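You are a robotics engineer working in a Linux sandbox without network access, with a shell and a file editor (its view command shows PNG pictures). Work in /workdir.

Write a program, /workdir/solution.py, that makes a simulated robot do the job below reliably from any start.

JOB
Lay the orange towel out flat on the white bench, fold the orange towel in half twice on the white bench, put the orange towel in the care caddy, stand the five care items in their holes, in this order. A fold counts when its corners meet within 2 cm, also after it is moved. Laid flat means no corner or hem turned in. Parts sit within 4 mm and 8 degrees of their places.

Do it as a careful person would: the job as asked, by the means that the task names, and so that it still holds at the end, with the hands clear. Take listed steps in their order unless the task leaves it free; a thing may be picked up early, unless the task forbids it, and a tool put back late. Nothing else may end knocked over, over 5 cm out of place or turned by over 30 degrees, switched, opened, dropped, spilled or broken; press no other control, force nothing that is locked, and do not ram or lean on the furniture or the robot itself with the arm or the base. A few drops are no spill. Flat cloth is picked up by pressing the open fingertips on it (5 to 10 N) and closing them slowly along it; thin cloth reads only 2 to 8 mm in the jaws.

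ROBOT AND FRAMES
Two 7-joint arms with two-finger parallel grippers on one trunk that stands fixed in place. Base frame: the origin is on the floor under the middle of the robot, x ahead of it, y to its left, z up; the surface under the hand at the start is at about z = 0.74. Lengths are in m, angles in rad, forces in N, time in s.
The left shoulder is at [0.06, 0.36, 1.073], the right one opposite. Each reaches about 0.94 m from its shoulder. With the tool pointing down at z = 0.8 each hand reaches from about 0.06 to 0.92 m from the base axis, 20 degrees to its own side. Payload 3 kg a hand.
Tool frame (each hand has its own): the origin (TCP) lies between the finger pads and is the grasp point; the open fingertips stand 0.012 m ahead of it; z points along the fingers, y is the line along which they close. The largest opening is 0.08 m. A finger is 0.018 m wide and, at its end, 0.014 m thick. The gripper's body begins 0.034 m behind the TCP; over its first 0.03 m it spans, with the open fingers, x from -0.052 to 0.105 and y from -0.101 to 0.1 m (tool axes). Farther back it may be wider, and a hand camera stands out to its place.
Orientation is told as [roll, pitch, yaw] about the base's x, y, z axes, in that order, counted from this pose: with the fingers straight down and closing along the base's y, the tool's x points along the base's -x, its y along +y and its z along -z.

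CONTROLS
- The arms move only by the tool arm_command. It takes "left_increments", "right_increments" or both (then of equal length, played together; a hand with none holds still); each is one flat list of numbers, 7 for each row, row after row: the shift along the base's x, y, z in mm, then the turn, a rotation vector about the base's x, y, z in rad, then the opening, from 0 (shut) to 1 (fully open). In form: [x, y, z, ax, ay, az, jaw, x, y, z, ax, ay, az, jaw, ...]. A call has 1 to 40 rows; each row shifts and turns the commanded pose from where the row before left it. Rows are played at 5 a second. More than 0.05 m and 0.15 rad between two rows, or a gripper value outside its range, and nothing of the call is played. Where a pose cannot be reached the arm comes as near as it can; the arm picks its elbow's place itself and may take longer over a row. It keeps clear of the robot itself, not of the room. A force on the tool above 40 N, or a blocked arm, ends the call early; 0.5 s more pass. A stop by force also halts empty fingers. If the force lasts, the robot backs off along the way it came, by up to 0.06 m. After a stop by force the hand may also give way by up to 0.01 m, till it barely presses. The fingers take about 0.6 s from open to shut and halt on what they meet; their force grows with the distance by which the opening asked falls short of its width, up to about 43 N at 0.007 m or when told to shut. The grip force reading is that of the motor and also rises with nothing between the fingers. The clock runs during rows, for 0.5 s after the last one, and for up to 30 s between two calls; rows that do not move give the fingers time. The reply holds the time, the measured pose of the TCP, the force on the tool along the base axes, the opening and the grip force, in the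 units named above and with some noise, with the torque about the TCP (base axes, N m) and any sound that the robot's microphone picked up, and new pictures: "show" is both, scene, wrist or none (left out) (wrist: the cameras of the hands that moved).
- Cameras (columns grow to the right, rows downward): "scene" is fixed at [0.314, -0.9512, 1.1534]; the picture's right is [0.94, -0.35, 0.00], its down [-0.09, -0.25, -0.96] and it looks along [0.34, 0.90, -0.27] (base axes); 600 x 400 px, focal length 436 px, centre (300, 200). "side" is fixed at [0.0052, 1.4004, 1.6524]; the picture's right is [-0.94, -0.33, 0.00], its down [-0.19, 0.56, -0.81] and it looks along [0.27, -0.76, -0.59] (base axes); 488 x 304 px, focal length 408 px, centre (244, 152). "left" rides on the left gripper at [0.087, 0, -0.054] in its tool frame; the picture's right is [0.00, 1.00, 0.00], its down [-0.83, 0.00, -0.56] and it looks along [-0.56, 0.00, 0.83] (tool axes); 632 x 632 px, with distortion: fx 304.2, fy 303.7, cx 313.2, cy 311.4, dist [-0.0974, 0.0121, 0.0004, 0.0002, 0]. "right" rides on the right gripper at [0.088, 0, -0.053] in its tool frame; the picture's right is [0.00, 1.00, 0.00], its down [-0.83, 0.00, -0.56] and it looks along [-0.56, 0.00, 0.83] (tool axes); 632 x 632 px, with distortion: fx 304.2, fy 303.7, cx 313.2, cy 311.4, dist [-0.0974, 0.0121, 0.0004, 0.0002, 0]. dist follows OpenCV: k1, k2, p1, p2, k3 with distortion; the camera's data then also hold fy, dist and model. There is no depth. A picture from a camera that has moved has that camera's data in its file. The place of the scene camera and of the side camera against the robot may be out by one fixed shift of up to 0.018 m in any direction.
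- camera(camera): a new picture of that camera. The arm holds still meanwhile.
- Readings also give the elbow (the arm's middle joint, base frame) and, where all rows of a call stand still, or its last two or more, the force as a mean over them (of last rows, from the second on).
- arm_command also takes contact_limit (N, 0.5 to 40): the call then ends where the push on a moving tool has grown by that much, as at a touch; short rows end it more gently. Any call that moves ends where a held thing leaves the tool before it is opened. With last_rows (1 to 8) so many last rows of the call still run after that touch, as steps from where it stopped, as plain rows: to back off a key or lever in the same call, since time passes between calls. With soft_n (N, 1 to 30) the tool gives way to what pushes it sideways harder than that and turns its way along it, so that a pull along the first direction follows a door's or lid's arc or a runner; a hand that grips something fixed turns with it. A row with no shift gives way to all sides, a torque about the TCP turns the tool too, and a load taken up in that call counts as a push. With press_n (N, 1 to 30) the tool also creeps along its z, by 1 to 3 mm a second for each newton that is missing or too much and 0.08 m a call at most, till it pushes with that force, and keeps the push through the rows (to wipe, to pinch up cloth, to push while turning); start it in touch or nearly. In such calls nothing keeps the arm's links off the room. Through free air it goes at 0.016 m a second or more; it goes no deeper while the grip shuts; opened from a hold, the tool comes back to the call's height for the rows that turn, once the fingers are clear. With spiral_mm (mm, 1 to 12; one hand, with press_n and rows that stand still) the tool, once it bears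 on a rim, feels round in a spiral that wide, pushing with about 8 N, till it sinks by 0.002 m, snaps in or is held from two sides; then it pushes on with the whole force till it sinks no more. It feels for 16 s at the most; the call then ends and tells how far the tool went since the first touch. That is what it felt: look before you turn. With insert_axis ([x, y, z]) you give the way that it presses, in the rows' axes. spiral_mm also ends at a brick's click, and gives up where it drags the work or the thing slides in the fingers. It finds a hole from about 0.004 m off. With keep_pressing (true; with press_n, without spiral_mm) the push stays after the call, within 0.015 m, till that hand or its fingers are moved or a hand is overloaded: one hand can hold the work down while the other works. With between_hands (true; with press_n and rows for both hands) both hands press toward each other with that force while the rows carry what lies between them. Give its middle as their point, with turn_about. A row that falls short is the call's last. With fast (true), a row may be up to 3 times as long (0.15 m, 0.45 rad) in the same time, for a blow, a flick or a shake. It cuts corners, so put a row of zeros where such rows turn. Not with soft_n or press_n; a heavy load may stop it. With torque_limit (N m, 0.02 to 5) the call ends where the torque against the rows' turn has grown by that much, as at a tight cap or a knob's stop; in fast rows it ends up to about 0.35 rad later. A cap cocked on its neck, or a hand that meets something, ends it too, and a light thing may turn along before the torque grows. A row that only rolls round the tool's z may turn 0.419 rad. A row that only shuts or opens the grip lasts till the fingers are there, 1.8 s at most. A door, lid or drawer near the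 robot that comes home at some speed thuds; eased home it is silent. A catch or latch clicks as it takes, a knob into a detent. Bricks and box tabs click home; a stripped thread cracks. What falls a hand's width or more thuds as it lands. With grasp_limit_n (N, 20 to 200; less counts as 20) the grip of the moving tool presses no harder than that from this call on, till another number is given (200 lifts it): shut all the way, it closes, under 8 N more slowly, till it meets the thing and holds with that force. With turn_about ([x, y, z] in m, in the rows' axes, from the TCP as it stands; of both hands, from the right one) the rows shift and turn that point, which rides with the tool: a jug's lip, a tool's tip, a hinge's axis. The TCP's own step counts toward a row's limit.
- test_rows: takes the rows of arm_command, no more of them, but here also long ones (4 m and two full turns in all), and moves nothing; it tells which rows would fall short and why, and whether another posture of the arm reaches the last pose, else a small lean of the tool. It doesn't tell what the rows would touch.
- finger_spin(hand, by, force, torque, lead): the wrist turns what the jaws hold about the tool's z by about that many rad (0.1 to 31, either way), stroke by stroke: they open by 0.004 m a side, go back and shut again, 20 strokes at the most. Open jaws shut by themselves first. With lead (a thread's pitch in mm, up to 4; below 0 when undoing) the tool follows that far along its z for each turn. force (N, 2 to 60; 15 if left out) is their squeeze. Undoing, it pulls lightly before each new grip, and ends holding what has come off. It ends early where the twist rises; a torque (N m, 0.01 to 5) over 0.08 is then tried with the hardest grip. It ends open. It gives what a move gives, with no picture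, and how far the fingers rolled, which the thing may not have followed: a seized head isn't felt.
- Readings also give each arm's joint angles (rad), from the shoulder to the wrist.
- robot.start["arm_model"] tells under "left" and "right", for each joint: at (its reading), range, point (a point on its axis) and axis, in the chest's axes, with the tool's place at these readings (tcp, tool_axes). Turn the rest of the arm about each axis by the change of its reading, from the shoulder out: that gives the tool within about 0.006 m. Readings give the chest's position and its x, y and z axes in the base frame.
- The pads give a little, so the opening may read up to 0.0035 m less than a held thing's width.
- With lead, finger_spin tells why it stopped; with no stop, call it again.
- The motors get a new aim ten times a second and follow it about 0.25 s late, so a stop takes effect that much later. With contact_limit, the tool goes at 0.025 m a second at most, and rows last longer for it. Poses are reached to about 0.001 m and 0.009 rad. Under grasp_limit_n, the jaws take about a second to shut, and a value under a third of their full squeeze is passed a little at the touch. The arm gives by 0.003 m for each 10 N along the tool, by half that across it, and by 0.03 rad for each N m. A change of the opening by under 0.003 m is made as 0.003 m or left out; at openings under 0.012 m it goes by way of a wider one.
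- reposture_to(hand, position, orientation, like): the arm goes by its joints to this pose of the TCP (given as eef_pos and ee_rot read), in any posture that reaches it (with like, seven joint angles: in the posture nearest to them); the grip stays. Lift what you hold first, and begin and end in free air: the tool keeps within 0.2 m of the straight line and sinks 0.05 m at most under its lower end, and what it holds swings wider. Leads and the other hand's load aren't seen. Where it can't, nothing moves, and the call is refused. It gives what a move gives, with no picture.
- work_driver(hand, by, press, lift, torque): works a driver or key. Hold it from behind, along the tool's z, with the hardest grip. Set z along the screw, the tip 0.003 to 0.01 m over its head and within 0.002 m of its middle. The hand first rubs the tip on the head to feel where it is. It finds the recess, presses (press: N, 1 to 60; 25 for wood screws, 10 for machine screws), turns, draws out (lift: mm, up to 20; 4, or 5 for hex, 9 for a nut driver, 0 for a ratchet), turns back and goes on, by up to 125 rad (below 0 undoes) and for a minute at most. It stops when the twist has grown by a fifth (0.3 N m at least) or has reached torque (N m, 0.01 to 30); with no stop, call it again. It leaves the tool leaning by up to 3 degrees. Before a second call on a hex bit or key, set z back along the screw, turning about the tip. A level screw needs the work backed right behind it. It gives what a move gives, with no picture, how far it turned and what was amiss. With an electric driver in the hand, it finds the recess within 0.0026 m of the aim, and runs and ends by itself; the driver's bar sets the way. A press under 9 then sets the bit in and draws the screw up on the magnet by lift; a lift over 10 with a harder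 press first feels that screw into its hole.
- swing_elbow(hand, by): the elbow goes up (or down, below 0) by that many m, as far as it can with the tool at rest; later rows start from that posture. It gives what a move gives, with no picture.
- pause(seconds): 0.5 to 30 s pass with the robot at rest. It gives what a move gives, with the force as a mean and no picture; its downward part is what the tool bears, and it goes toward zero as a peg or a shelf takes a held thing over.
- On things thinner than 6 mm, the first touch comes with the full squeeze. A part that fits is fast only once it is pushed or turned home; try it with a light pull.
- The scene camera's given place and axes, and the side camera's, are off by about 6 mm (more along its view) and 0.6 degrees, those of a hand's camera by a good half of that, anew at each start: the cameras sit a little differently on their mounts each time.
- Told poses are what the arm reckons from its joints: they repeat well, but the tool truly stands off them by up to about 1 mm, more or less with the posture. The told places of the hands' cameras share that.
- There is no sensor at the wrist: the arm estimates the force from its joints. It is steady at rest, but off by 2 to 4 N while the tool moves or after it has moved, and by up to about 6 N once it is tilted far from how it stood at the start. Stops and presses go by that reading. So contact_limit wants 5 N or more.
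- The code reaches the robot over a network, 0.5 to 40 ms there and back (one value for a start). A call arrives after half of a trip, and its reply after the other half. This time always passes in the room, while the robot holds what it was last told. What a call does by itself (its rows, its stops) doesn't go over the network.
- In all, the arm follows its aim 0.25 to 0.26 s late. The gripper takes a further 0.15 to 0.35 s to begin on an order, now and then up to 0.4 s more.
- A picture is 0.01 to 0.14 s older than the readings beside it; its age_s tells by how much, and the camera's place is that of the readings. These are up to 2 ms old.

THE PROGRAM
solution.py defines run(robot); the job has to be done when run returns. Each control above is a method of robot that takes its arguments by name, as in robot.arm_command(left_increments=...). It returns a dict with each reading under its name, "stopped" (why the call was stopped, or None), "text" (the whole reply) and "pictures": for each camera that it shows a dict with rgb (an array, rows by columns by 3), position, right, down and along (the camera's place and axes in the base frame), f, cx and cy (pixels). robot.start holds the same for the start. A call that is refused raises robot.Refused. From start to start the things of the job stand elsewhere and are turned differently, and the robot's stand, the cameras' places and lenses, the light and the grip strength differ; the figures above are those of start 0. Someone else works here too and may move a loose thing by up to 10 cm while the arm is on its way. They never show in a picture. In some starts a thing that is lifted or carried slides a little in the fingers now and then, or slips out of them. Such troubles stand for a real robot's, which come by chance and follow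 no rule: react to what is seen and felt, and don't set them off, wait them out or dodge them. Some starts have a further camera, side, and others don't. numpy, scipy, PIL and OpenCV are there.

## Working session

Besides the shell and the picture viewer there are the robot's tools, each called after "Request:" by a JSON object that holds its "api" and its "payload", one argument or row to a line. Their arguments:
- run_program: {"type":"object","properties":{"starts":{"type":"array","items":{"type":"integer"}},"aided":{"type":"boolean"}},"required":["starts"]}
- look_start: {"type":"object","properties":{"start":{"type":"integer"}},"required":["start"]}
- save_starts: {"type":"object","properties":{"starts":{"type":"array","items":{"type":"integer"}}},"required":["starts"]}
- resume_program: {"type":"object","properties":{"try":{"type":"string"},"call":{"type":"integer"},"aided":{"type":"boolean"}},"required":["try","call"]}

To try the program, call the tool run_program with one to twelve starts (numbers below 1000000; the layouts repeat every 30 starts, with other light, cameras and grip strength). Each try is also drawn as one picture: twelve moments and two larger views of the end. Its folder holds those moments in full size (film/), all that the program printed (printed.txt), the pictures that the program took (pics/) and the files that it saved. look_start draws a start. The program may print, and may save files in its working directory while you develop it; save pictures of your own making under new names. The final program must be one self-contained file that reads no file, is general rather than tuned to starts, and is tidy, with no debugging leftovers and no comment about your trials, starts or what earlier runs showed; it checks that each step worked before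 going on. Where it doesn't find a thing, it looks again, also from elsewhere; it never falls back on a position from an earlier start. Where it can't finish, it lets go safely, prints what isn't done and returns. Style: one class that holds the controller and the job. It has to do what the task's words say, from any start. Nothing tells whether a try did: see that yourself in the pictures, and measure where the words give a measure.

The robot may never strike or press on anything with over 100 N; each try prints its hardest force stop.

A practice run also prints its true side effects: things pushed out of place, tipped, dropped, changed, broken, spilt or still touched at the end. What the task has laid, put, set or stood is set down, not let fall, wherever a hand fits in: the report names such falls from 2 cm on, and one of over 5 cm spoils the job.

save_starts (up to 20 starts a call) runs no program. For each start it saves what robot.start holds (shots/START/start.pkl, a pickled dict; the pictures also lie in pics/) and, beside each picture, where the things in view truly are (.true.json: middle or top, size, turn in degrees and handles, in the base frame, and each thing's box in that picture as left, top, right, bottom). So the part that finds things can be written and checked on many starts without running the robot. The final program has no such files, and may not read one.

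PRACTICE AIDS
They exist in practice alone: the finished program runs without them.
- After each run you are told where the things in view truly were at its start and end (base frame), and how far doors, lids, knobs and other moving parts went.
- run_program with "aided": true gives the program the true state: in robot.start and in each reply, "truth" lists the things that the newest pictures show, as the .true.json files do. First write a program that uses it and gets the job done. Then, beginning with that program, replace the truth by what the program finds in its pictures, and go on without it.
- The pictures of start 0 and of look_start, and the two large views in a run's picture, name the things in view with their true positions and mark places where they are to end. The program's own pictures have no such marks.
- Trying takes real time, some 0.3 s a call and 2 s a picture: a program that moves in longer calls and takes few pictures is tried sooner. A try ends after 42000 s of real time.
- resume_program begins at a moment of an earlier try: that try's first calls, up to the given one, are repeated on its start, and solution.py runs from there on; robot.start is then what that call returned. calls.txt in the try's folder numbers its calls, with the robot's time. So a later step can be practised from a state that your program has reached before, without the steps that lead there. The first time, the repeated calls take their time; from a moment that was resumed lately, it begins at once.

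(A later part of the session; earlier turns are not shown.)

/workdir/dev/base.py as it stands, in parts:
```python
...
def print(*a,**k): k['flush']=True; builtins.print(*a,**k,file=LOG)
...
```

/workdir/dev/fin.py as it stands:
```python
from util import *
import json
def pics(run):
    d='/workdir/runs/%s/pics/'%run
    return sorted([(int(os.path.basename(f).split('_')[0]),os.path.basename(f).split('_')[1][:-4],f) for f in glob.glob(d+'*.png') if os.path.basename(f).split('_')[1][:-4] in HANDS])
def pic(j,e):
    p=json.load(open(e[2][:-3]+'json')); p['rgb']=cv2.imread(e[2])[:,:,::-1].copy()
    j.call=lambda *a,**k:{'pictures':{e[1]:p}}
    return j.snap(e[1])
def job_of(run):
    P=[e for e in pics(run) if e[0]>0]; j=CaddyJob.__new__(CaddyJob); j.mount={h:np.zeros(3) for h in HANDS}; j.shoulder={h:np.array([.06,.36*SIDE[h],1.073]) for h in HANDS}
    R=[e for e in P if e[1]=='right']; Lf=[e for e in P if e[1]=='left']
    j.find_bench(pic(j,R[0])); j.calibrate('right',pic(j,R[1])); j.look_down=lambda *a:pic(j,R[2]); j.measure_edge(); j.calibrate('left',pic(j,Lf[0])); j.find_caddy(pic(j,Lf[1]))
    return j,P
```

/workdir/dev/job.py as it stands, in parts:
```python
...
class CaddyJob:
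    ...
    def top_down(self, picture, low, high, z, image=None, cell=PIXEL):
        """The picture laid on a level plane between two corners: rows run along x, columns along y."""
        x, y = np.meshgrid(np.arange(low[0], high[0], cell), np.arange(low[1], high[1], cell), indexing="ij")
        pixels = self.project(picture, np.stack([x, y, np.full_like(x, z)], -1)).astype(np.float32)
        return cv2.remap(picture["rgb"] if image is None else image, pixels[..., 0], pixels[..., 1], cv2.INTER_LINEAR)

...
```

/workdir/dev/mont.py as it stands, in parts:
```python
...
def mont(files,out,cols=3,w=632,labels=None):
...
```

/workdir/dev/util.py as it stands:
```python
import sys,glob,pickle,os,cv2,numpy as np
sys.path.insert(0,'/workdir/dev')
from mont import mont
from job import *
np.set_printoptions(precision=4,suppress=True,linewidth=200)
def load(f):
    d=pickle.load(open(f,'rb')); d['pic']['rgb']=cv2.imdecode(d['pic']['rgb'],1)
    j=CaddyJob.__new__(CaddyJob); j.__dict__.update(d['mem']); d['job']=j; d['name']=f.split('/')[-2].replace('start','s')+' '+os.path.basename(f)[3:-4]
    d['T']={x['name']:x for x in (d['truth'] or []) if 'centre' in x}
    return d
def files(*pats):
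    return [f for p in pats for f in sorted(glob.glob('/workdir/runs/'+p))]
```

Request:
{"api": "run_program", "payload": {
  "starts": [624,625,626,627,628,629,635,636,640,644,648,650]
}}

```text
start 624: the program ran to its end; ended at 735 s after 404 calls; force stops 0; side effects: none; picture: runs/082_start624/film.png
truly, at the start (base frame, m): orange towel middle [0.443, -0.29, 0.76], its own corners [[0.504, -0.392, 0.753], [0.446, -0.351, 0.741], [0.492, -0.192, 0.743], [0.405, -0.328, 0.741]], 20% lying open; white bench top [0.64, 0.079, 0.74], turned 90.0 degrees; care caddy top [0.415, 0.054, 0.744], turned 90.0 degrees; green solution bottle middle [0.492, 0.249, 0.794], turned -90.0 degrees; mini whitener bottle middle [0.306, 0.249, 0.788], turned -90.0 degrees; round dauber brush middle [0.552, 0.249, 0.79], turned -90.0 degrees; suede eraser middle [0.428, 0.249, 0.779], turned -90.0 degrees; cedar block middle [0.366, 0.249, 0.775], turned -90.0 degrees; stock board middle [0.43, 0.249, 0.744], turned -90.0 degrees; folded grey shorts middle [0.436, 0.479, 0.764], turned -89.0 degrees; care caddy middle [0.445, 0.054, 0.758], turned -90.0 degrees; folded black shorts middle [0.428, 0.476, 0.748], turned -91.0 degrees
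truly, at the end (base frame, m): orange towel middle [0.434, 0.059, 0.748], its own corners [[0.525, 0.131, 0.745], [0.529, 0.132, 0.746], [0.532, 0.129, 0.752], [0.524, 0.125, 0.761]], 26% lying open; white bench top [0.64, 0.079, 0.74], turned 90.0 degrees; care caddy top [0.415, 0.054, 0.744], turned 90.0 degrees; green solution bottle middle [0.57, 0.142, 0.79], turned -117.0 degrees; mini whitener bottle middle [0.569, 0.093, 0.784], turned -114.0 degrees; round dauber brush middle [0.57, 0.054, 0.786], turned -115.0 degrees; suede eraser middle [0.57, 0.013, 0.775], turned -90.0 degrees; cedar block middle [0.571, -0.035, 0.771], turned 180.0 degrees; folded grey shorts middle [0.436, 0.479, 0.764], turned -89.0 degrees; folded black shorts middle [0.428, 0.476, 0.748], turned -91.0 degrees
Done: the folded towel is in the caddy and the five care items stand in their holes.

start 625: the program ran to its end; ended at 2678 s after 1307 calls; force stops 0; side effects: none; picture: runs/082_start625/film.png
truly, at the start (base frame, m): orange towel middle [0.447, -0.17, 0.76], its own corners [[0.515, -0.263, 0.762], [0.46, -0.236, 0.742], [0.502, -0.021, 0.746], [0.396, -0.209, 0.741]], 20% lying open; white bench top [0.64, 0.179, 0.74], turned 90.0 degrees; care caddy top [0.415, 0.154, 0.744], turned 90.0 degrees; green solution bottle middle [0.492, 0.349, 0.794], turned -90.0 degrees; mini whitener bottle middle [0.296, 0.355, 0.788], turned 101.0 degrees; round dauber brush middle [0.552, 0.349, 0.79], turned -90.0 degrees; suede eraser middle [0.428, 0.349, 0.779], turned -90.0 degrees; cedar block middle [0.366, 0.349, 0.775], turned -90.0 degrees; stock board middle [0.43, 0.349, 0.744], turned -90.0 degrees; care caddy middle [0.445, 0.154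, 0.758], turned -90.0 degrees; folded grey shorts middle [0.436, 0.579, 0.764], turned -89.0 degrees; folded black shorts middle [0.428, 0.576, 0.748], turned -91.0 degrees
truly, at the end (base frame, m): orange towel middle [0.425, 0.155, 0.748], its own corners [[0.52, 0.228, 0.753], [0.516, 0.218, 0.765], [0.508, 0.234, 0.745], [0.515, 0.232, 0.745]], 26% lying open; white bench top [0.64, 0.179, 0.74], turned 90.0 degrees; care caddy top [0.415, 0.154, 0.744], turned 90.0 degrees; green solution bottle middle [0.571, 0.243, 0.79], turned -135.0 degrees; mini whitener bottle middle [0.57, 0.194, 0.784], turned 78.0 degrees; round dauber brush middle [0.571, 0.153, 0.787], turned -135.0 degrees; suede eraser middle [0.571, 0.114, 0.775], turned -90.0 degrees; cedar block middle [0.571, 0.065, 0.771], turned -180.0 degrees; folded grey shorts middle [0.436, 0.579, 0.764], turned -89.0 degrees; folded black shorts middle [0.428, 0.576, 0.748], turned -91.0 degrees
Done: the folded towel is in the caddy and the five care items stand in their holes.

start 626: the program ran to its end; ended at 1050 s after 531 calls; force stops 1, the hardest at 57 N; side effects: none; picture: runs/082_start626/film.png
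truly, at the start (base frame, m): orange towel middle [0.528, -0.135, 0.764], its own corners [[0.578, -0.237, 0.753], [0.524, -0.192, 0.741], [0.618, -0.045, 0.741], [0.487, -0.17, 0.767]], 17% lying open; white bench top [0.64, 0.179, 0.74], turned 90.0 degrees; care caddy top [0.415, 0.154, 0.744], turned 90.0 degrees; green solution bottle middle [0.492, 0.349, 0.794], turned -90.0 degrees; mini whitener bottle middle [0.306, 0.349, 0.788], turned -90.0 degrees; round dauber brush middle [0.552, 0.349, 0.79], turned -90.0 degrees; suede eraser middle [0.428, 0.349, 0.779], turned -90.0 degrees; cedar block middle [0.366, 0.349, 0.775], turned -90.0 degrees; stock board middle [0.43, 0.349, 0.744], turned -90.0 degrees; care caddy middle [0.445, 0.154, 0.758], turned -90.0 degrees; folded grey shorts middle [0.436, 0.579, 0.764], turned -89.0 degrees; folded black shorts middle [0.428, 0.576, 0.748], turned -91.0 degrees
truly, at the end (base frame, m): orange towel middle [0.426, 0.152, 0.748], its own corners [[0.513, 0.228, 0.745], [0.517, 0.226, 0.749], [0.521, 0.221, 0.75], [0.521, 0.217, 0.757]], 26% lying open; white bench top [0.64, 0.179, 0.74], turned 90.0 degrees; care caddy top [0.415, 0.154, 0.744], turned 90.0 degrees; green solution bottle middle [0.57, 0.243, 0.79], turned -135.0 degrees; mini whitener bottle middle [0.57, 0.194, 0.784], turned -135.0 degrees; round dauber brush middle [0.57, 0.154, 0.786], turned -135.0 degrees; suede eraser middle [0.571, 0.114, 0.775], turned -90.0 degrees; cedar block middle [0.571, 0.066, 0.771], turned 0.0 degrees; folded grey shorts middle [0.436, 0.579, 0.764], turned -89.0 degrees; folded black shorts middle [0.428, 0.576, 0.748], turned -91.0 degrees
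Done: the folded towel is in the caddy and the five care items stand in their holes.

start 627: the program ran to its end; ended at 1046 s after 532 calls; force stops 2, the hardest at 57 N; side effects: none; picture: runs/082_start627/film.png
truly, at the start (base frame, m): orange towel middle [0.462, -0.242, 0.759], its own corners [[0.542, -0.314, 0.759], [0.482, -0.297, 0.741], [0.501, -0.136, 0.741], [0.443, -0.265, 0.75]], 20% lying open; white bench top [0.64, 0.079, 0.74], turned 90.0 degrees; care caddy top [0.415, 0.054, 0.744], turned 90.0 degrees; green solution bottle middle [0.492, 0.249, 0.794], turned -90.0 degrees; mini whitener bottle middle [0.306, 0.249, 0.788], turned -90.0 degrees; round dauber brush middle [0.552, 0.249, 0.79], turned -90.0 degrees; suede eraser middle [0.428, 0.249, 0.779], turned -90.0 degrees; cedar block middle [0.366, 0.249, 0.775], turned -90.0 degrees; stock board middle [0.43, 0.249, 0.744], turned -90.0 degrees; care caddy middle [0.445, 0.054, 0.758], turned -90.0 degrees; folded grey shorts middle [0.436, 0.479, 0.764], turned -89.0 degrees; folded black shorts middle [0.428, 0.476, 0.748], turned -91.0 degrees
truly, at the end (base frame, m): orange towel middle [0.432, 0.058, 0.748], its own corners [[0.521, 0.129, 0.745], [0.526, 0.13, 0.747], [0.529, 0.13, 0.749], [0.521, 0.127, 0.756]], 27% lying open; white bench top [0.64, 0.079, 0.74], turned 90.0 degrees; care caddy top [0.415, 0.054, 0.744], turned 90.0 degrees; green solution bottle middle [0.571, 0.142, 0.79], turned -135.0 degrees; mini whitener bottle middle [0.57, 0.093, 0.784], turned -114.0 degrees; round dauber brush middle [0.57, 0.054, 0.786], turned -113.0 degrees; suede eraser middle [0.571, 0.013, 0.775], turned -89.0 degrees; cedar block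 middle [0.571, -0.035, 0.771], turned -180.0 degrees; folded grey shorts middle [0.436, 0.479, 0.764], turned -89.0 degrees; folded black shorts middle [0.428, 0.476, 0.748], turned -91.0 degrees
Done: the folded towel is in the caddy and the five care items stand in their holes.

start 628: the program ran to its end; ended at 3756 s after 1725 calls; force stops 0; side effects: none; picture: runs/082_start628/film.png
truly, at the start (base frame, m): orange towel middle [0.522, -0.248, 0.76], its own corners [[0.592, -0.34, 0.757], [0.523, -0.303, 0.741], [0.584, -0.146, 0.741], [0.507, -0.28, 0.741]], 18% lying open; white bench top [0.69, 0.129, 0.74], turned 90.0 degrees; care caddy top [0.465, 0.104, 0.744], turned 90.0 degrees; green solution bottle middle [0.542, 0.299, 0.794], turned -90.0 degrees; mini whitener bottle middle [0.356, 0.299, 0.788], turned -90.0 degrees; round dauber brush middle [0.602, 0.299, 0.79], turned -90.0 degrees; suede eraser middle [0.478, 0.299, 0.779], turned -90.0 degrees; cedar block middle [0.416, 0.299, 0.775], turned -90.0 degrees; stock board middle [0.48, 0.299, 0.744], turned -90.0 degrees; care caddy middle [0.495, 0.104, 0.758], turned -90.0 degrees; folded grey shorts middle [0.486, 0.529, 0.764], turned -89.0 degrees; folded black shorts middle [0.478, 0.526, 0.748], turned -91.0 degrees; blue work shorts middle [0.912, 0.483, 0.768], its own corners (two of the hem, then the upper outer ends) [[0.957, 0.436, 0.741], [0.944, 0.545, 0.741], [0.962, 0.534, 0.764], [0.999, 0.482, 0.743]], the middle of its top edge [0.918, 0.573, 0.776], 24% lying open
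truly, at the end (base frame, m): orange towel middle [0.477, 0.099, 0.748], its own corners [[0.574, 0.169, 0.749], [0.567, 0.168, 0.746], [0.572, 0.164, 0.761], [0.574, 0.157, 0.759]], 26% lying open; white bench top [0.69, 0.129, 0.74], turned 90.0 degrees; care caddy top [0.465, 0.104, 0.744], turned 90.0 degrees; green solution bottle middle [0.621, 0.192, 0.79], turned -135.0 degrees; mini whitener bottle middle [0.62, 0.144, 0.784], turned -113.0 degrees; round dauber brush middle [0.621, 0.103, 0.786], turned -134.0 degrees; suede eraser middle [0.62, 0.063, 0.775], turned -90.0 degrees; cedar block middle [0.621, 0.016, 0.771], turned -179.0 degrees; folded grey shorts middle [0.486, 0.529, 0.764], turned -89.0 degrees; folded black shorts middle [0.478, 0.526, 0.748], turned -91.0 degrees
Done: the folded towel is in the caddy and the five care items stand in their holes.

start 629: the program ran to its end; ended at 752 s after 394 calls; force stops 0; side effects: none; picture: runs/082_start629/film.png
truly, at the start (base frame, m): orange towel middle [0.413, -0.27, 0.761], its own corners [[0.483, -0.365, 0.743], [0.413, -0.335, 0.741], [0.463, -0.194, 0.741], [0.386, -0.289, 0.741]], 20% lying open; white bench top [0.64, 0.079, 0.74], turned 90.0 degrees; care caddy top [0.415, 0.054, 0.744], turned 90.0 degrees; green solution bottle middle [0.492, 0.249, 0.794], turned -90.0 degrees; mini whitener bottle middle [0.306, 0.249, 0.788], turned -90.0 degrees; round dauber brush middle [0.552, 0.249, 0.79], turned -90.0 degrees; suede eraser middle [0.428, 0.249, 0.779], turned -90.0 degrees; cedar block middle [0.366, 0.249, 0.775], turned -90.0 degrees; stock board middle [0.43, 0.249, 0.744], turned -90.0 degrees; care caddy middle [0.445,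 0.054, 0.758], turned -90.0 degrees; folded grey shorts middle [0.436, 0.479, 0.764], turned -89.0 degrees; folded black shorts middle [0.428, 0.476, 0.748], turned -91.0 degrees
truly, at the end (base frame, m): orange towel middle [0.426, 0.059, 0.748], its own corners [[0.513, 0.137, 0.745], [0.517, 0.134, 0.753], [0.524, 0.126, 0.75], [0.518, 0.127, 0.754]], 26% lying open; white bench top [0.64, 0.079, 0.74], turned 90.0 degrees; care caddy top [0.415, 0.054, 0.744], turned 90.0 degrees; green solution bottle middle [0.57, 0.143, 0.79], turned -135.0 degrees; mini whitener bottle middle [0.57, 0.092, 0.784], turned -135.0 degrees; round dauber brush middle [0.57, 0.054, 0.787], turned -113.0 degrees; suede eraser middle [0.571, 0.014, 0.775], turned -90.0 degrees; cedar block middle [0.571, -0.035, 0.771], turned 180.0 degrees; folded grey shorts middle [0.436, 0.479, 0.764], turned -89.0 degrees; folded black shorts middle [0.428, 0.476, 0.748], turned -91.0 degrees
Done: the folded towel is in the caddy and the five care items stand in their holes.

start 635: the program ran to its end; ended at 1153 s after 633 calls; force stops 0; side effects: none; picture: runs/082_start635/film.png
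truly, at the start (base frame, m): orange towel middle [0.523, -0.303, 0.763], its own corners [[0.546, -0.403, 0.749], [0.486, -0.352, 0.741], [0.599, -0.171, 0.761], [0.484, -0.339, 0.741]], 24% lying open; white bench top [0.64, 0.079, 0.74], turned 90.0 degrees; care caddy top [0.415, 0.054, 0.744], turned 90.0 degrees; green solution bottle middle [0.492, 0.249, 0.794], turned -90.0 degrees; mini whitener bottle middle [0.285, 0.225, 0.788], turned 162.0 degrees; round dauber brush middle [0.552, 0.249, 0.79], turned -90.0 degrees; suede eraser middle [0.414, 0.258, 0.779], turned -70.0 degrees; cedar block middle [0.366, 0.249, 0.775], turned -90.0 degrees; stock board middle [0.43, 0.249, 0.744], turned -90.0 degrees; care caddy middle [0.445, 0.054, 0.758], turned -90.0 degrees; folded grey shorts middle [0.436, 0.479, 0.764], turned -89.0 degrees; folded black shorts middle [0.428, 0.476, 0.748], turned -91.0 degrees
truly, at the end (base frame, m): orange towel middle [0.429, 0.048, 0.748], its own corners [[0.515, 0.121, 0.745], [0.521, 0.12, 0.747], [0.528, 0.117, 0.748], [0.525, 0.116, 0.752]], 27% lying open; white bench top [0.64, 0.079, 0.74], turned 90.0 degrees; care caddy top [0.415, 0.052, 0.744], turned 90.0 degrees; green solution bottle middle [0.57, 0.139, 0.79], turned -113.0 degrees; mini whitener bottle middle [0.57, 0.092, 0.784], turned 139.0 degrees; round dauber brush middle [0.57, 0.051, 0.786], turned -112.0 degrees; suede eraser middle [0.571, 0.011, 0.775], turned -180.0 degrees; cedar block middle [0.571, -0.038, 0.771], turned 180.0 degrees; folded grey shorts middle [0.436, 0.479, 0.764], turned -89.0 degrees; folded black shorts middle [0.428, 0.476, 0.748], turned -91.0 degrees
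Done: the folded towel is in the caddy and the five care items stand in their holes.

start 636: the program ran to its end; ended at 1090 s after 539 calls; force stops 0; side effects: none; picture: runs/082_start636/film.png
truly, at the start (base frame, m): orange towel middle [0.435, -0.168, 0.762], its own corners [[0.5, -0.262, 0.747], [0.428, -0.226, 0.741], [0.477, -0.081, 0.76], [0.421, -0.173, 0.741]], 20% lying open; white bench top [0.64, 0.179, 0.74], turned 90.0 degrees; care caddy top [0.415, 0.154, 0.744], turned 90.0 degrees; green solution bottle middle [0.492, 0.349, 0.794], turned -90.0 degrees; mini whitener bottle middle [0.255, 0.273, 0.753], turned 139.0 degrees; round dauber brush middle [0.552, 0.349, 0.79], turned -90.0 degrees; suede eraser middle [0.428, 0.349, 0.779], turned -90.0 degrees; cedar block middle [0.366, 0.349, 0.775], turned -90.0 degrees; stock board middle [0.43, 0.349, 0.744], turned -90.0 degrees; care caddy middle [0.445, 0.154, 0.758], turned -90.0 degrees; folded grey shorts middle [0.436, 0.579, 0.764], turned -89.0 degrees
truly, at the end (base frame, m): orange towel middle [0.427, 0.157, 0.748], its own corners [[0.514, 0.233, 0.745], [0.52, 0.228, 0.745], [0.524, 0.229, 0.747], [0.521, 0.222, 0.757]], 26% lying open; white bench top [0.64, 0.179, 0.74], turned 90.0 degrees; care caddy top [0.415, 0.154, 0.744], turned 90.0 degrees; green solution bottle middle [0.57, 0.241, 0.79], turned -135.0 degrees; mini whitener bottle middle [0.569, 0.193, 0.784], turned 52.0 degrees; round dauber brush middle [0.571, 0.153, 0.786], turned -135.0 degrees; suede eraser middle [0.57, 0.113, 0.775], turned -90.0 degrees; cedar block middle [0.571, 0.065, 0.771], turned -180.0 degrees; folded grey shorts middle [0.436, 0.579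, 0.764], turned -89.0 degrees; folded black shorts middle [0.428, 0.576, 0.748], turned -91.0 degrees
Done: the folded towel is in the caddy and the five care items stand in their holes.

start 640: the program ran to its end; ended at 748 s after 391 calls; force stops 0; side effects: none; picture: runs/082_start640/film.png
truly, at the start (base frame, m): orange towel middle [0.576, -0.363, 0.762], its own corners [[0.627, -0.463, 0.745], [0.567, -0.425, 0.741], [0.592, -0.228, 0.755], [0.555, -0.412, 0.761]], 23% lying open; white bench top [0.69, -0.021, 0.74], turned 90.0 degrees; care caddy top [0.465, -0.046, 0.744], turned 90.0 degrees; green solution bottle middle [0.542, 0.149, 0.794], turned -90.0 degrees; mini whitener bottle middle [0.335, 0.105, 0.788], turned 180.0 degrees; round dauber brush middle [0.602, 0.149, 0.79], turned -90.0 degrees; suede eraser middle [0.478, 0.149, 0.779], turned -90.0 degrees; cedar block middle [0.416, 0.149, 0.775], turned -90.0 degrees; stock board middle [0.48, 0.149, 0.744], turned -90.0 degrees; care caddy middle [0.495, -0.046, 0.758], turned -90.0 degrees; folded grey shorts middle [0.486, 0.379, 0.764], turned -89.0 degrees; folded black shorts middle [0.478, 0.376, 0.748], turned -91.0 degrees
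truly, at the end (base frame, m): orange towel middle [0.475, -0.049, 0.748], its own corners [[0.561, 0.027, 0.745], [0.564, 0.025, 0.745], [0.573, 0.021, 0.75], [0.571, 0.019, 0.755]], 26% lying open; white bench top [0.69, -0.021, 0.74], turned 90.0 degrees; care caddy top [0.465, -0.046, 0.744], turned 90.0 degrees; green solution bottle middle [0.621, 0.041, 0.79], turned -90.0 degrees; mini whitener bottle middle [0.621, -0.008, 0.784], turned 179.0 degrees; round dauber brush middle [0.621, -0.047, 0.786], turned -114.0 degrees; suede eraser middle [0.621, -0.088, 0.775], turned -90.0 degrees; cedar block middle [0.621, -0.136, 0.771], turned 179.0 degrees; folded grey shorts middle [0.486, 0.379, 0.764], turned -89.0 degrees; folded black shorts middle [0.478, 0.376, 0.748], turned -91.0 degrees
Done: the folded towel is in the caddy and the five care items stand in their holes.

start 644: the program ran to its end; ended at 831 s after 414 calls; force stops 0; side effects: none; picture: runs/082_start644/film.png
truly, at the start (base frame, m): orange towel middle [0.579, -0.236, 0.764], its own corners [[0.638, -0.328, 0.756], [0.583, -0.293, 0.741], [0.637, -0.18, 0.741], [0.552, -0.273, 0.768]], 17% lying open; white bench top [0.69, 0.129, 0.74], turned 90.0 degrees; care caddy top [0.465, 0.104, 0.744], turned 90.0 degrees; green solution bottle middle [0.542, 0.299, 0.794], turned -90.0 degrees; mini whitener bottle middle [0.356, 0.299, 0.788], turned -90.0 degrees; round dauber brush middle [0.602, 0.299, 0.79], turned -90.0 degrees; suede eraser middle [0.432, 0.308, 0.779], turned -179.0 degrees; cedar block middle [0.332, 0.256, 0.775], turned -2.0 degrees; stock board middle [0.48, 0.299, 0.744], turned -90.0 degrees; care caddy middle [0.495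, 0.104, 0.758], turned -90.0 degrees; folded grey shorts middle [0.486, 0.529, 0.764], turned -89.0 degrees; folded black shorts middle [0.478, 0.526, 0.748], turned -91.0 degrees
truly, at the end (base frame, m): orange towel middle [0.476, 0.106, 0.748], its own corners [[0.563, 0.183, 0.745], [0.57, 0.18, 0.745], [0.571, 0.176, 0.747], [0.569, 0.173, 0.754]], 26% lying open; white bench top [0.69, 0.129, 0.74], turned 90.0 degrees; care caddy top [0.465, 0.104, 0.744], turned 90.0 degrees; green solution bottle middle [0.62, 0.192, 0.79], turned -135.0 degrees; mini whitener bottle middle [0.62, 0.144, 0.784], turned -135.0 degrees; round dauber brush middle [0.619, 0.103, 0.787], turned -135.0 degrees; suede eraser middle [0.62, 0.064, 0.775], turned 180.0 degrees; cedar block middle [0.621, 0.014, 0.771], turned 0.0 degrees; folded grey shorts middle [0.486, 0.529, 0.764], turned -89.0 degrees; folded black shorts middle [0.478, 0.526, 0.748], turned -91.0 degrees
Done: the folded towel is in the caddy and the five care items stand in their holes.

start 648: the program ran to its end; ended at 810 s after 458 calls; force stops 0; side effects: none; picture: runs/082_start648/film.png
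truly, at the start (base frame, m): orange towel middle [0.589, -0.186, 0.759], its own corners [[0.625, -0.29, 0.741], [0.578, -0.236, 0.741], [0.672, -0.149, 0.755], [0.528, -0.164, 0.741]], 23% lying open; white bench top [0.69, 0.179, 0.74], turned 90.0 degrees; care caddy top [0.465, 0.154, 0.744], turned 90.0 degrees; green solution bottle middle [0.542, 0.349, 0.794], turned -90.0 degrees; mini whitener bottle middle [0.356, 0.349, 0.788], turned -90.0 degrees; round dauber brush middle [0.602, 0.349, 0.79], turned -90.0 degrees; suede eraser middle [0.478, 0.349, 0.779], turned -90.0 degrees; cedar block middle [0.416, 0.349, 0.775], turned -90.0 degrees; stock board middle [0.48, 0.349, 0.744], turned -90.0 degrees; care caddy middle [0.495, 0.154, 0.758], turned -90.0 degrees; folded grey shorts middle [0.486, 0.579, 0.764], turned -89.0 degrees; folded black shorts middle [0.478, 0.576, 0.748], turned -91.0 degrees
truly, at the end (base frame, m): orange towel middle [0.48, 0.15, 0.748], its own corners [[0.578, 0.214, 0.749], [0.581, 0.209, 0.748], [0.578, 0.221, 0.747], [0.573, 0.216, 0.745]], 26% lying open; white bench top [0.69, 0.179, 0.74], turned 90.0 degrees; care caddy top [0.465, 0.154, 0.744], turned 90.0 degrees; green solution bottle middle [0.621, 0.242, 0.79], turned -136.0 degrees; mini whitener bottle middle [0.621, 0.194, 0.784], turned -97.0 degrees; round dauber brush middle [0.621, 0.154, 0.787], turned -135.0 degrees; suede eraser middle [0.621, 0.115, 0.775], turned -90.0 degrees; cedar block middle [0.621, 0.064, 0.771], turned 180.0 degrees; folded grey shorts middle [0.486, 0.579, 0.764], turned -89.0 degrees; folded black shorts middle [0.478, 0.576, 0.748], turned -91.0 degrees
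Done: the folded towel is in the caddy and the five care items stand in their holes.

start 650: the program ran to its end; ended at 754 s after 393 calls; force stops 0; side effects: none; picture: runs/082_start650/film.png
truly, at the start (base frame, m): orange towel middle [0.641, -0.362, 0.764], its own corners [[0.681, -0.466, 0.746], [0.619, -0.394, 0.741], [0.705, -0.286, 0.763], [0.61, -0.406, 0.741]], 19% lying open; white bench top [0.74, 0.029, 0.74], turned 90.0 degrees; care caddy top [0.515, 0.004, 0.744], turned 90.0 degrees; green solution bottle middle [0.592, 0.199, 0.794], turned -90.0 degrees; mini whitener bottle middle [0.406, 0.199, 0.788], turned -90.0 degrees; round dauber brush middle [0.652, 0.199, 0.79], turned -90.0 degrees; suede eraser middle [0.528, 0.199, 0.779], turned -90.0 degrees; cedar block middle [0.466, 0.199, 0.775], turned -90.0 degrees; stock board middle [0.53, 0.199, 0.744], turned -90.0 degrees; care caddy middle [0.545, 0.004, 0.758], turned -90.0 degrees; folded grey shorts middle [0.536, 0.429, 0.764], turned -89.0 degrees
truly, at the end (base frame, m): orange towel middle [0.531, 0.002, 0.748], its own corners [[0.619, 0.078, 0.745], [0.627, 0.075, 0.748], [0.629, 0.067, 0.749], [0.626, 0.07, 0.753]], 27% lying open; white bench top [0.74, 0.029, 0.74], turned 90.0 degrees; care caddy top [0.515, 0.004, 0.744], turned 90.0 degrees; green solution bottle middle [0.671, 0.092, 0.79], turned -136.0 degrees; mini whitener bottle middle [0.67, 0.043, 0.784], turned -113.0 degrees; round dauber brush middle [0.67, 0.004, 0.787], turned -114.0 degrees; suede eraser middle [0.671, -0.036, 0.775], turned -90.0 degrees; cedar block middle [0.671, -0.084, 0.771], turned 180.0 degrees; folded grey shorts middle [0.536, 0.429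, 0.764], turned -89.0 degrees; folded black shorts middle [0.528, 0.426, 0.748], turned -91.0 degrees
Done: the folded towel is in the caddy and the five care items stand in their holes.
```

```bash
cd /workdir/dev; cat > t54.py <<'E'
import numpy as np, sys
from itertools import combinations
def show(D):
    for s,c in D.items():
        c=np.array(c); d=lambda k: 1000*max(np.linalg.norm((a-b)[:k]) for a,b in combinations(c,2))
        print(s,'3D %.1f  level %.1f  dz %.0f'%(d(3),d(2),1000*np.ptp(c[:,2])))
if __name__=='__main__': show({
624:[[0.525, 0.131, 0.745], [0.529, 0.132, 0.746], [0.532, 0.129, 0.752], [0.524, 0.125, 0.761]],
625:[[0.52, 0.228, 0.753], [0.516, 0.218, 0.765], [0.508, 0.234, 0.745], [0.515, 0.232, 0.745]],
626:[[0.513, 0.228, 0.745], [0.517, 0.226, 0.749], [0.521, 0.221, 0.75], [0.521, 0.217, 0.757]],
627:[[0.521, 0.129, 0.745], [0.526, 0.13, 0.747], [0.529, 0.13, 0.749], [0.521, 0.127, 0.756]],
628:[[0.574, 0.169, 0.749], [0.567, 0.168, 0.746], [0.572, 0.164, 0.761], [0.574, 0.157, 0.759]],
629:[[0.513, 0.137, 0.745], [0.517, 0.134, 0.753], [0.524, 0.126, 0.75], [0.518, 0.127, 0.754]],
635:[[0.515, 0.121, 0.745], [0.521, 0.12, 0.747], [0.528, 0.117, 0.748], [0.525, 0.116, 0.752]],
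636:[[0.514, 0.233, 0.745], [0.52, 0.228, 0.745], [0.524, 0.229, 0.747], [0.521, 0.222, 0.757]],
640:[[0.561, 0.027, 0.745], [0.564, 0.025, 0.745], [0.573, 0.021, 0.75], [0.571, 0.019, 0.755]],
644:[[0.563, 0.183, 0.745], [0.57, 0.18, 0.745], [0.571, 0.176, 0.747], [0.569, 0.173, 0.754]],
648:[[0.578, 0.214, 0.749], [0.581, 0.209, 0.748], [0.578, 0.221, 0.747], [0.573, 0.216, 0.745]],
650:[[0.619, 0.078, 0.745], [0.627, 0.075, 0.748], [0.629, 0.067, 0.749], [0.626, 0.07, 0.753]]})
E
python3 t54.py; cp job.py final_v3.txt; ls /workdir/runs/082_start625/pics/*.png | tail -4; cat t51.py; cat t50.py
```

```text
624 3D 17.3  level 8.9  dz 16
625 3D 26.8  level 17.9  dz 20
626 3D 18.1  level 13.6  dz 12
627 3D 11.2  level 8.5  dz 11
628 3D 18.4  level 13.0  dz 15
629 3D 16.3  level 15.6  dz 9
635 3D 13.9  level 13.6  dz 7
636 3D 17.7  level 13.0  dz 12
640 3D 16.2  level 13.4  dz 10
644 3D 14.7  level 11.7  dz 9
648 3D 12.4  level 12.4  dz 4
650 3D 15.4  level 14.9  dz 8
/workdir/runs/082_start625/pics/989_right.png
/workdir/runs/082_start625/pics/991_right.png
/workdir/runs/082_start625/pics/993_right.png
/workdir/runs/082_start625/pics/995_right.png
from fin import *
# t51.py RUN a-b c-d ... : raw pictures by number
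j,P=job_of(sys.argv[1]); ims=[];L=[]
for r in sys.argv[2:]:
    a,b=map(int,r.split('-'))
    for e in P:
        if a<=e[0]<=b: ims.append(cv2.imread(e[2])); L.append('%d %s'%e[:2])
n=int(os.environ.get('N',6)); print(len(ims)); mont(ims,'/workdir/v/a.png',n,1800//n,L)
from fin import *
j,P=job_of(sys.argv[1]); print(j.near_x,j.right_y,j.caddy,j.wall_y(),j.place_for_towel()); ims=[];L=[]
for e in P[5:]:
    q=json.load(open(e[2][:-3]+'json'))
    if e[1]!='right' or q['position'][2]<1.2 or q['along'][2]>-0.9: continue
    p=pic(j,e); o=j.outline(p)
    low=np.array([j.near_x-0.05,j.wall_y()-0.5]); v=j.top_down(p,low,low+0.55,0.742)[::-1,::-1,::-1].copy(); s=''
    if o is not None:
        c=j.corners(o); Q=np.array([x['point'] for x in c]); sides=np.linalg.norm(np.roll(Q,-1,0)-Q,axis=1)-[0.392,0.288]*2
        s='%d%d%d'%(j.lies_flat(o,2.5),j.lies_flat(o),bool(j.near_hem(o)))
        if j.openness(o)>0.9: print(e[0],'op %.3f'%j.openness(o),(1000*sides).round().astype(int).tolist(),[round(1000*x['blunt']) for x in c],[round(x['angle']) for x in c],s)
    ims.append(v); L.append('%d %s'%(e[0],s))
k=int(os.environ.get('K',0)); print(len(ims)); mont(ims[k:k+48],'/workdir/v/a.png',8,230,L[k:k+48])
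```

```bash
cd /workdir/dev; python3 - <<'E'
from fin import *
ims=[];L=[]
for s in (625,624,628,626,648,650):
    j,P=job_of('082_start%d'%s)
    R=[e for e in P if e[1]=='right'][-2:]
    for e in R:
        im=cv2.imread(e[2]); ims.append(im); L.append('%d %d'%(s,e[0]))
mont(ims,'/workdir/v/a.png',4,470,L)
E
```

```text
(no output)
```

View /workdir/v/a.png

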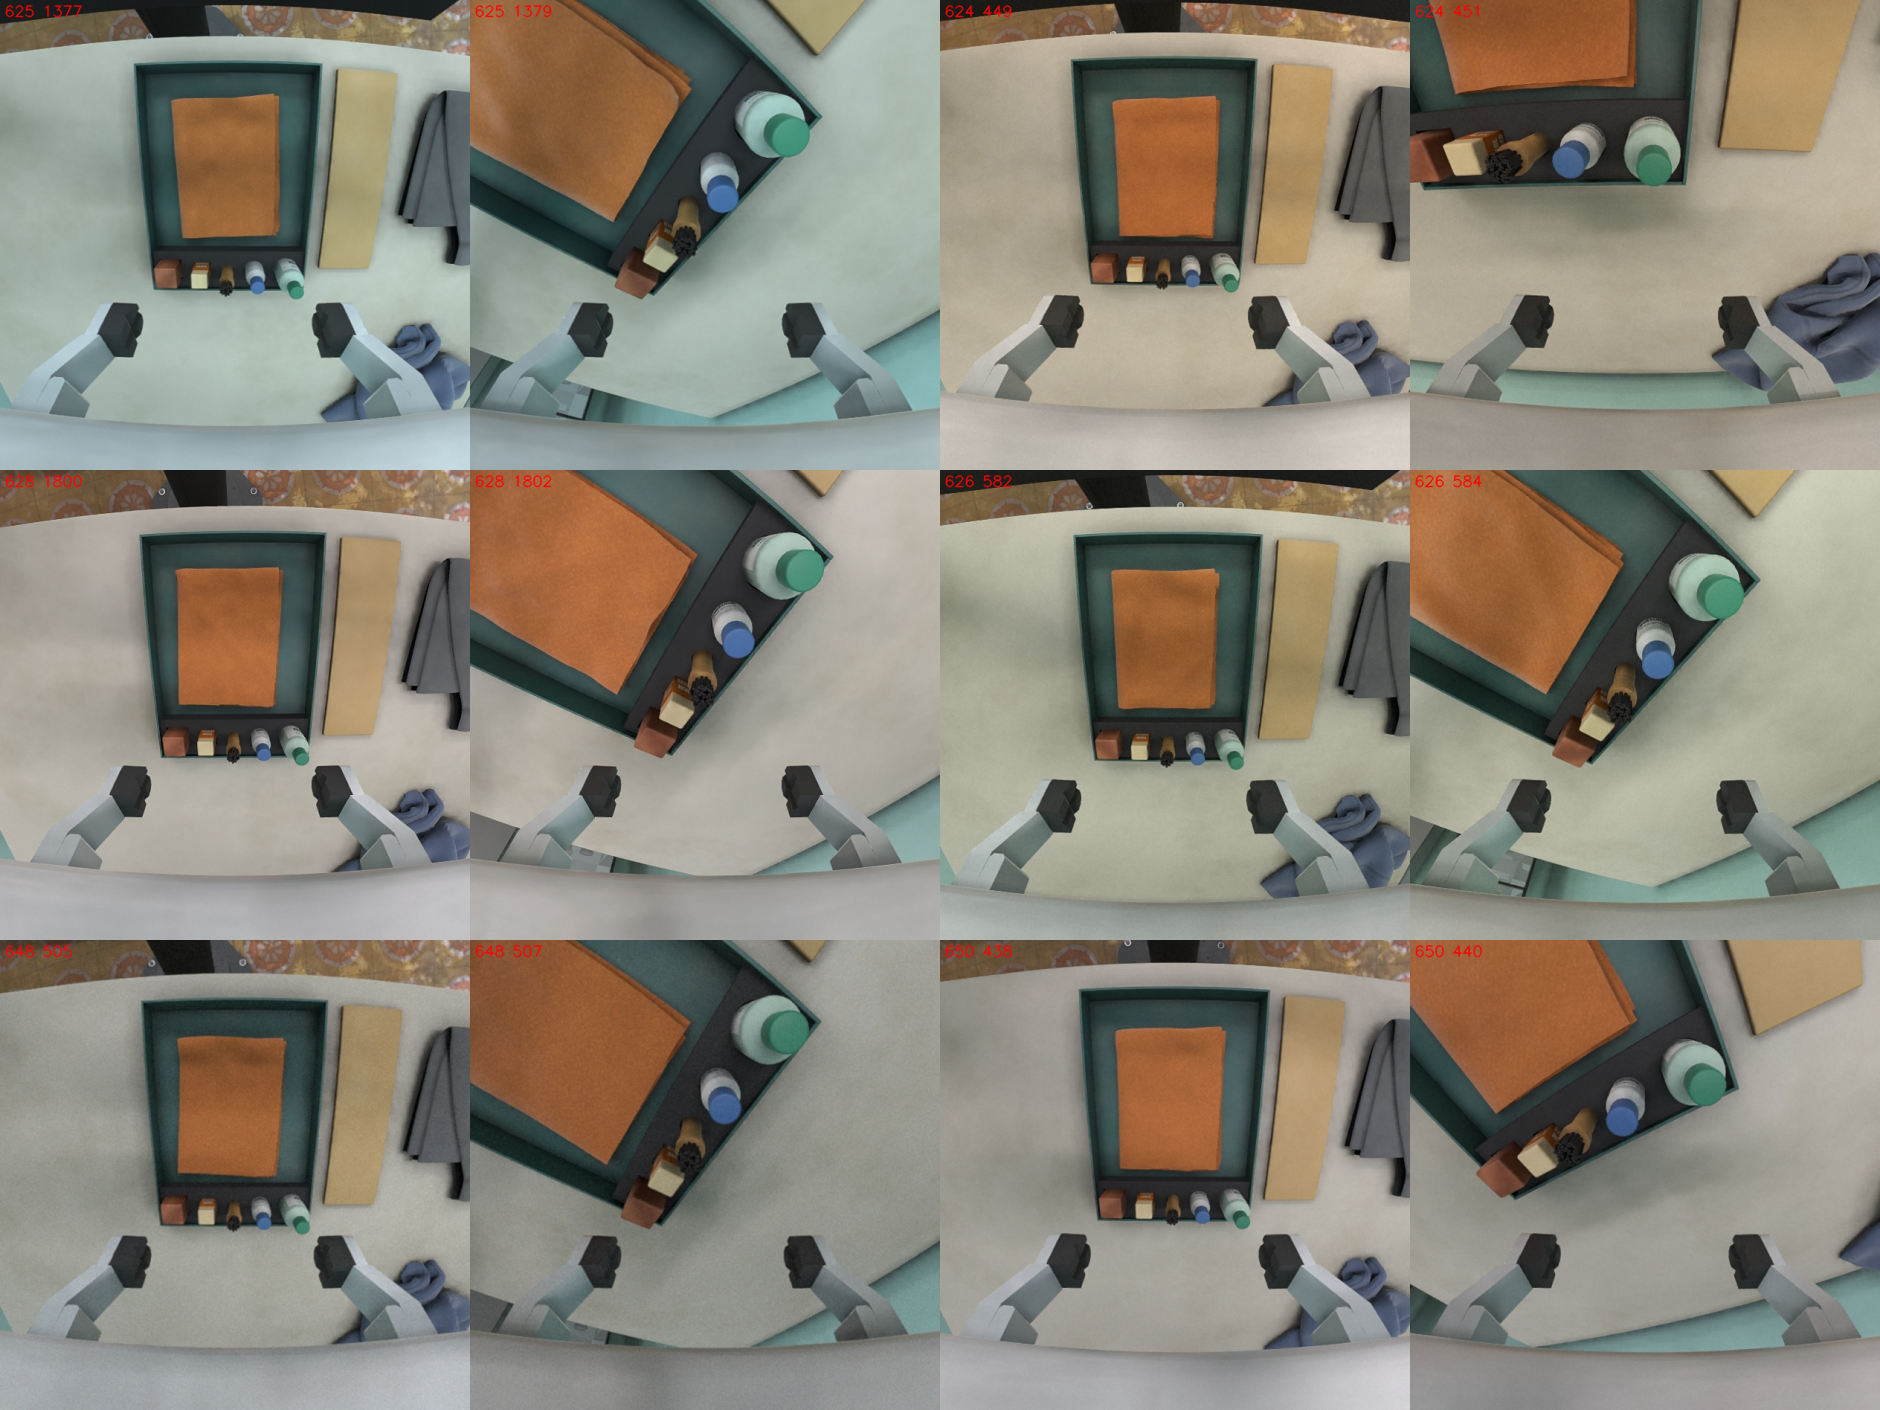

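```bash
cd /workdir/dev; cat fin.py; cat > t55.py <<'E'
from fin import *
ims=[];L=[]
for s in sys.argv[1:]:
    j,P=job_of(s); R=[]
    for e in P:
        q=json.load(open(e[2][:-3]+'json'))
        if e[1]=='right' and abs(q['position'][2]-0.95)<0.004 and q['position'][1]<j.caddy['middle'][1]+0.1: R.append((e,q))
    print(s,[e[0] for e,q in R])
    R=R[-6:]
    for e,q in [R[0]]*(6-len(R))+R:
        p=pic(j,e); c=np.array(q['position'][:2]); v=j.top_down(p,c-0.05,c+0.05,0.748,cell=0.00033)[::-1,::-1,::-1].copy()
        ims.append(v); L.append('%s %d'%(s[-3:],e[0]))
mont(ims,'/workdir/v/a.png',6,300,L)
E
python3 t55.py 082_start625 082_start624 082_start628 082_start626 082_start636
```

```text
from util import *
import json
def pics(run):
    d='/workdir/runs/%s/pics/'%run
    return sorted([(int(os.path.basename(f).split('_')[0]),os.path.basename(f).split('_')[1][:-4],f) for f in glob.glob(d+'*.png') if os.path.basename(f).split('_')[1][:-4] in HANDS])
def pic(j,e):
    p=json.load(open(e[2][:-3]+'json')); p['rgb']=cv2.imread(e[2])[:,:,::-1].copy()
    j.call=lambda *a,**k:{'pictures':{e[1]:p}}
    return j.snap(e[1])
def job_of(run):
    P=[e for e in pics(run) if e[0]>0]; j=CaddyJob.__new__(CaddyJob); j.mount={h:np.zeros(3) for h in HANDS}; j.shoulder={h:np.array([.06,.36*SIDE[h],1.073]) for h in HANDS}
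    R=[e for e in P if e[1]=='right']; Lf=[e for e in P if e[1]=='left']
    j.find_bench(pic(j,R[0])); j.calibrate('right',pic(j,R[1])); j.look_down=lambda *a:pic(j,R[2]); j.measure_edge(); j.calibrate('left',pic(j,Lf[0])); j.find_caddy(pic(j,Lf[1]))
    return j,P
082_start625 [221, 228, 313, 619, 1028, 1161, 1258, 1379]
082_start624 [291, 451]
082_start628 [86, 826, 833, 1097, 1598, 1647, 1685, 1802]
082_start626 [389, 584]
082_start636 [301, 396, 491, 593]
```

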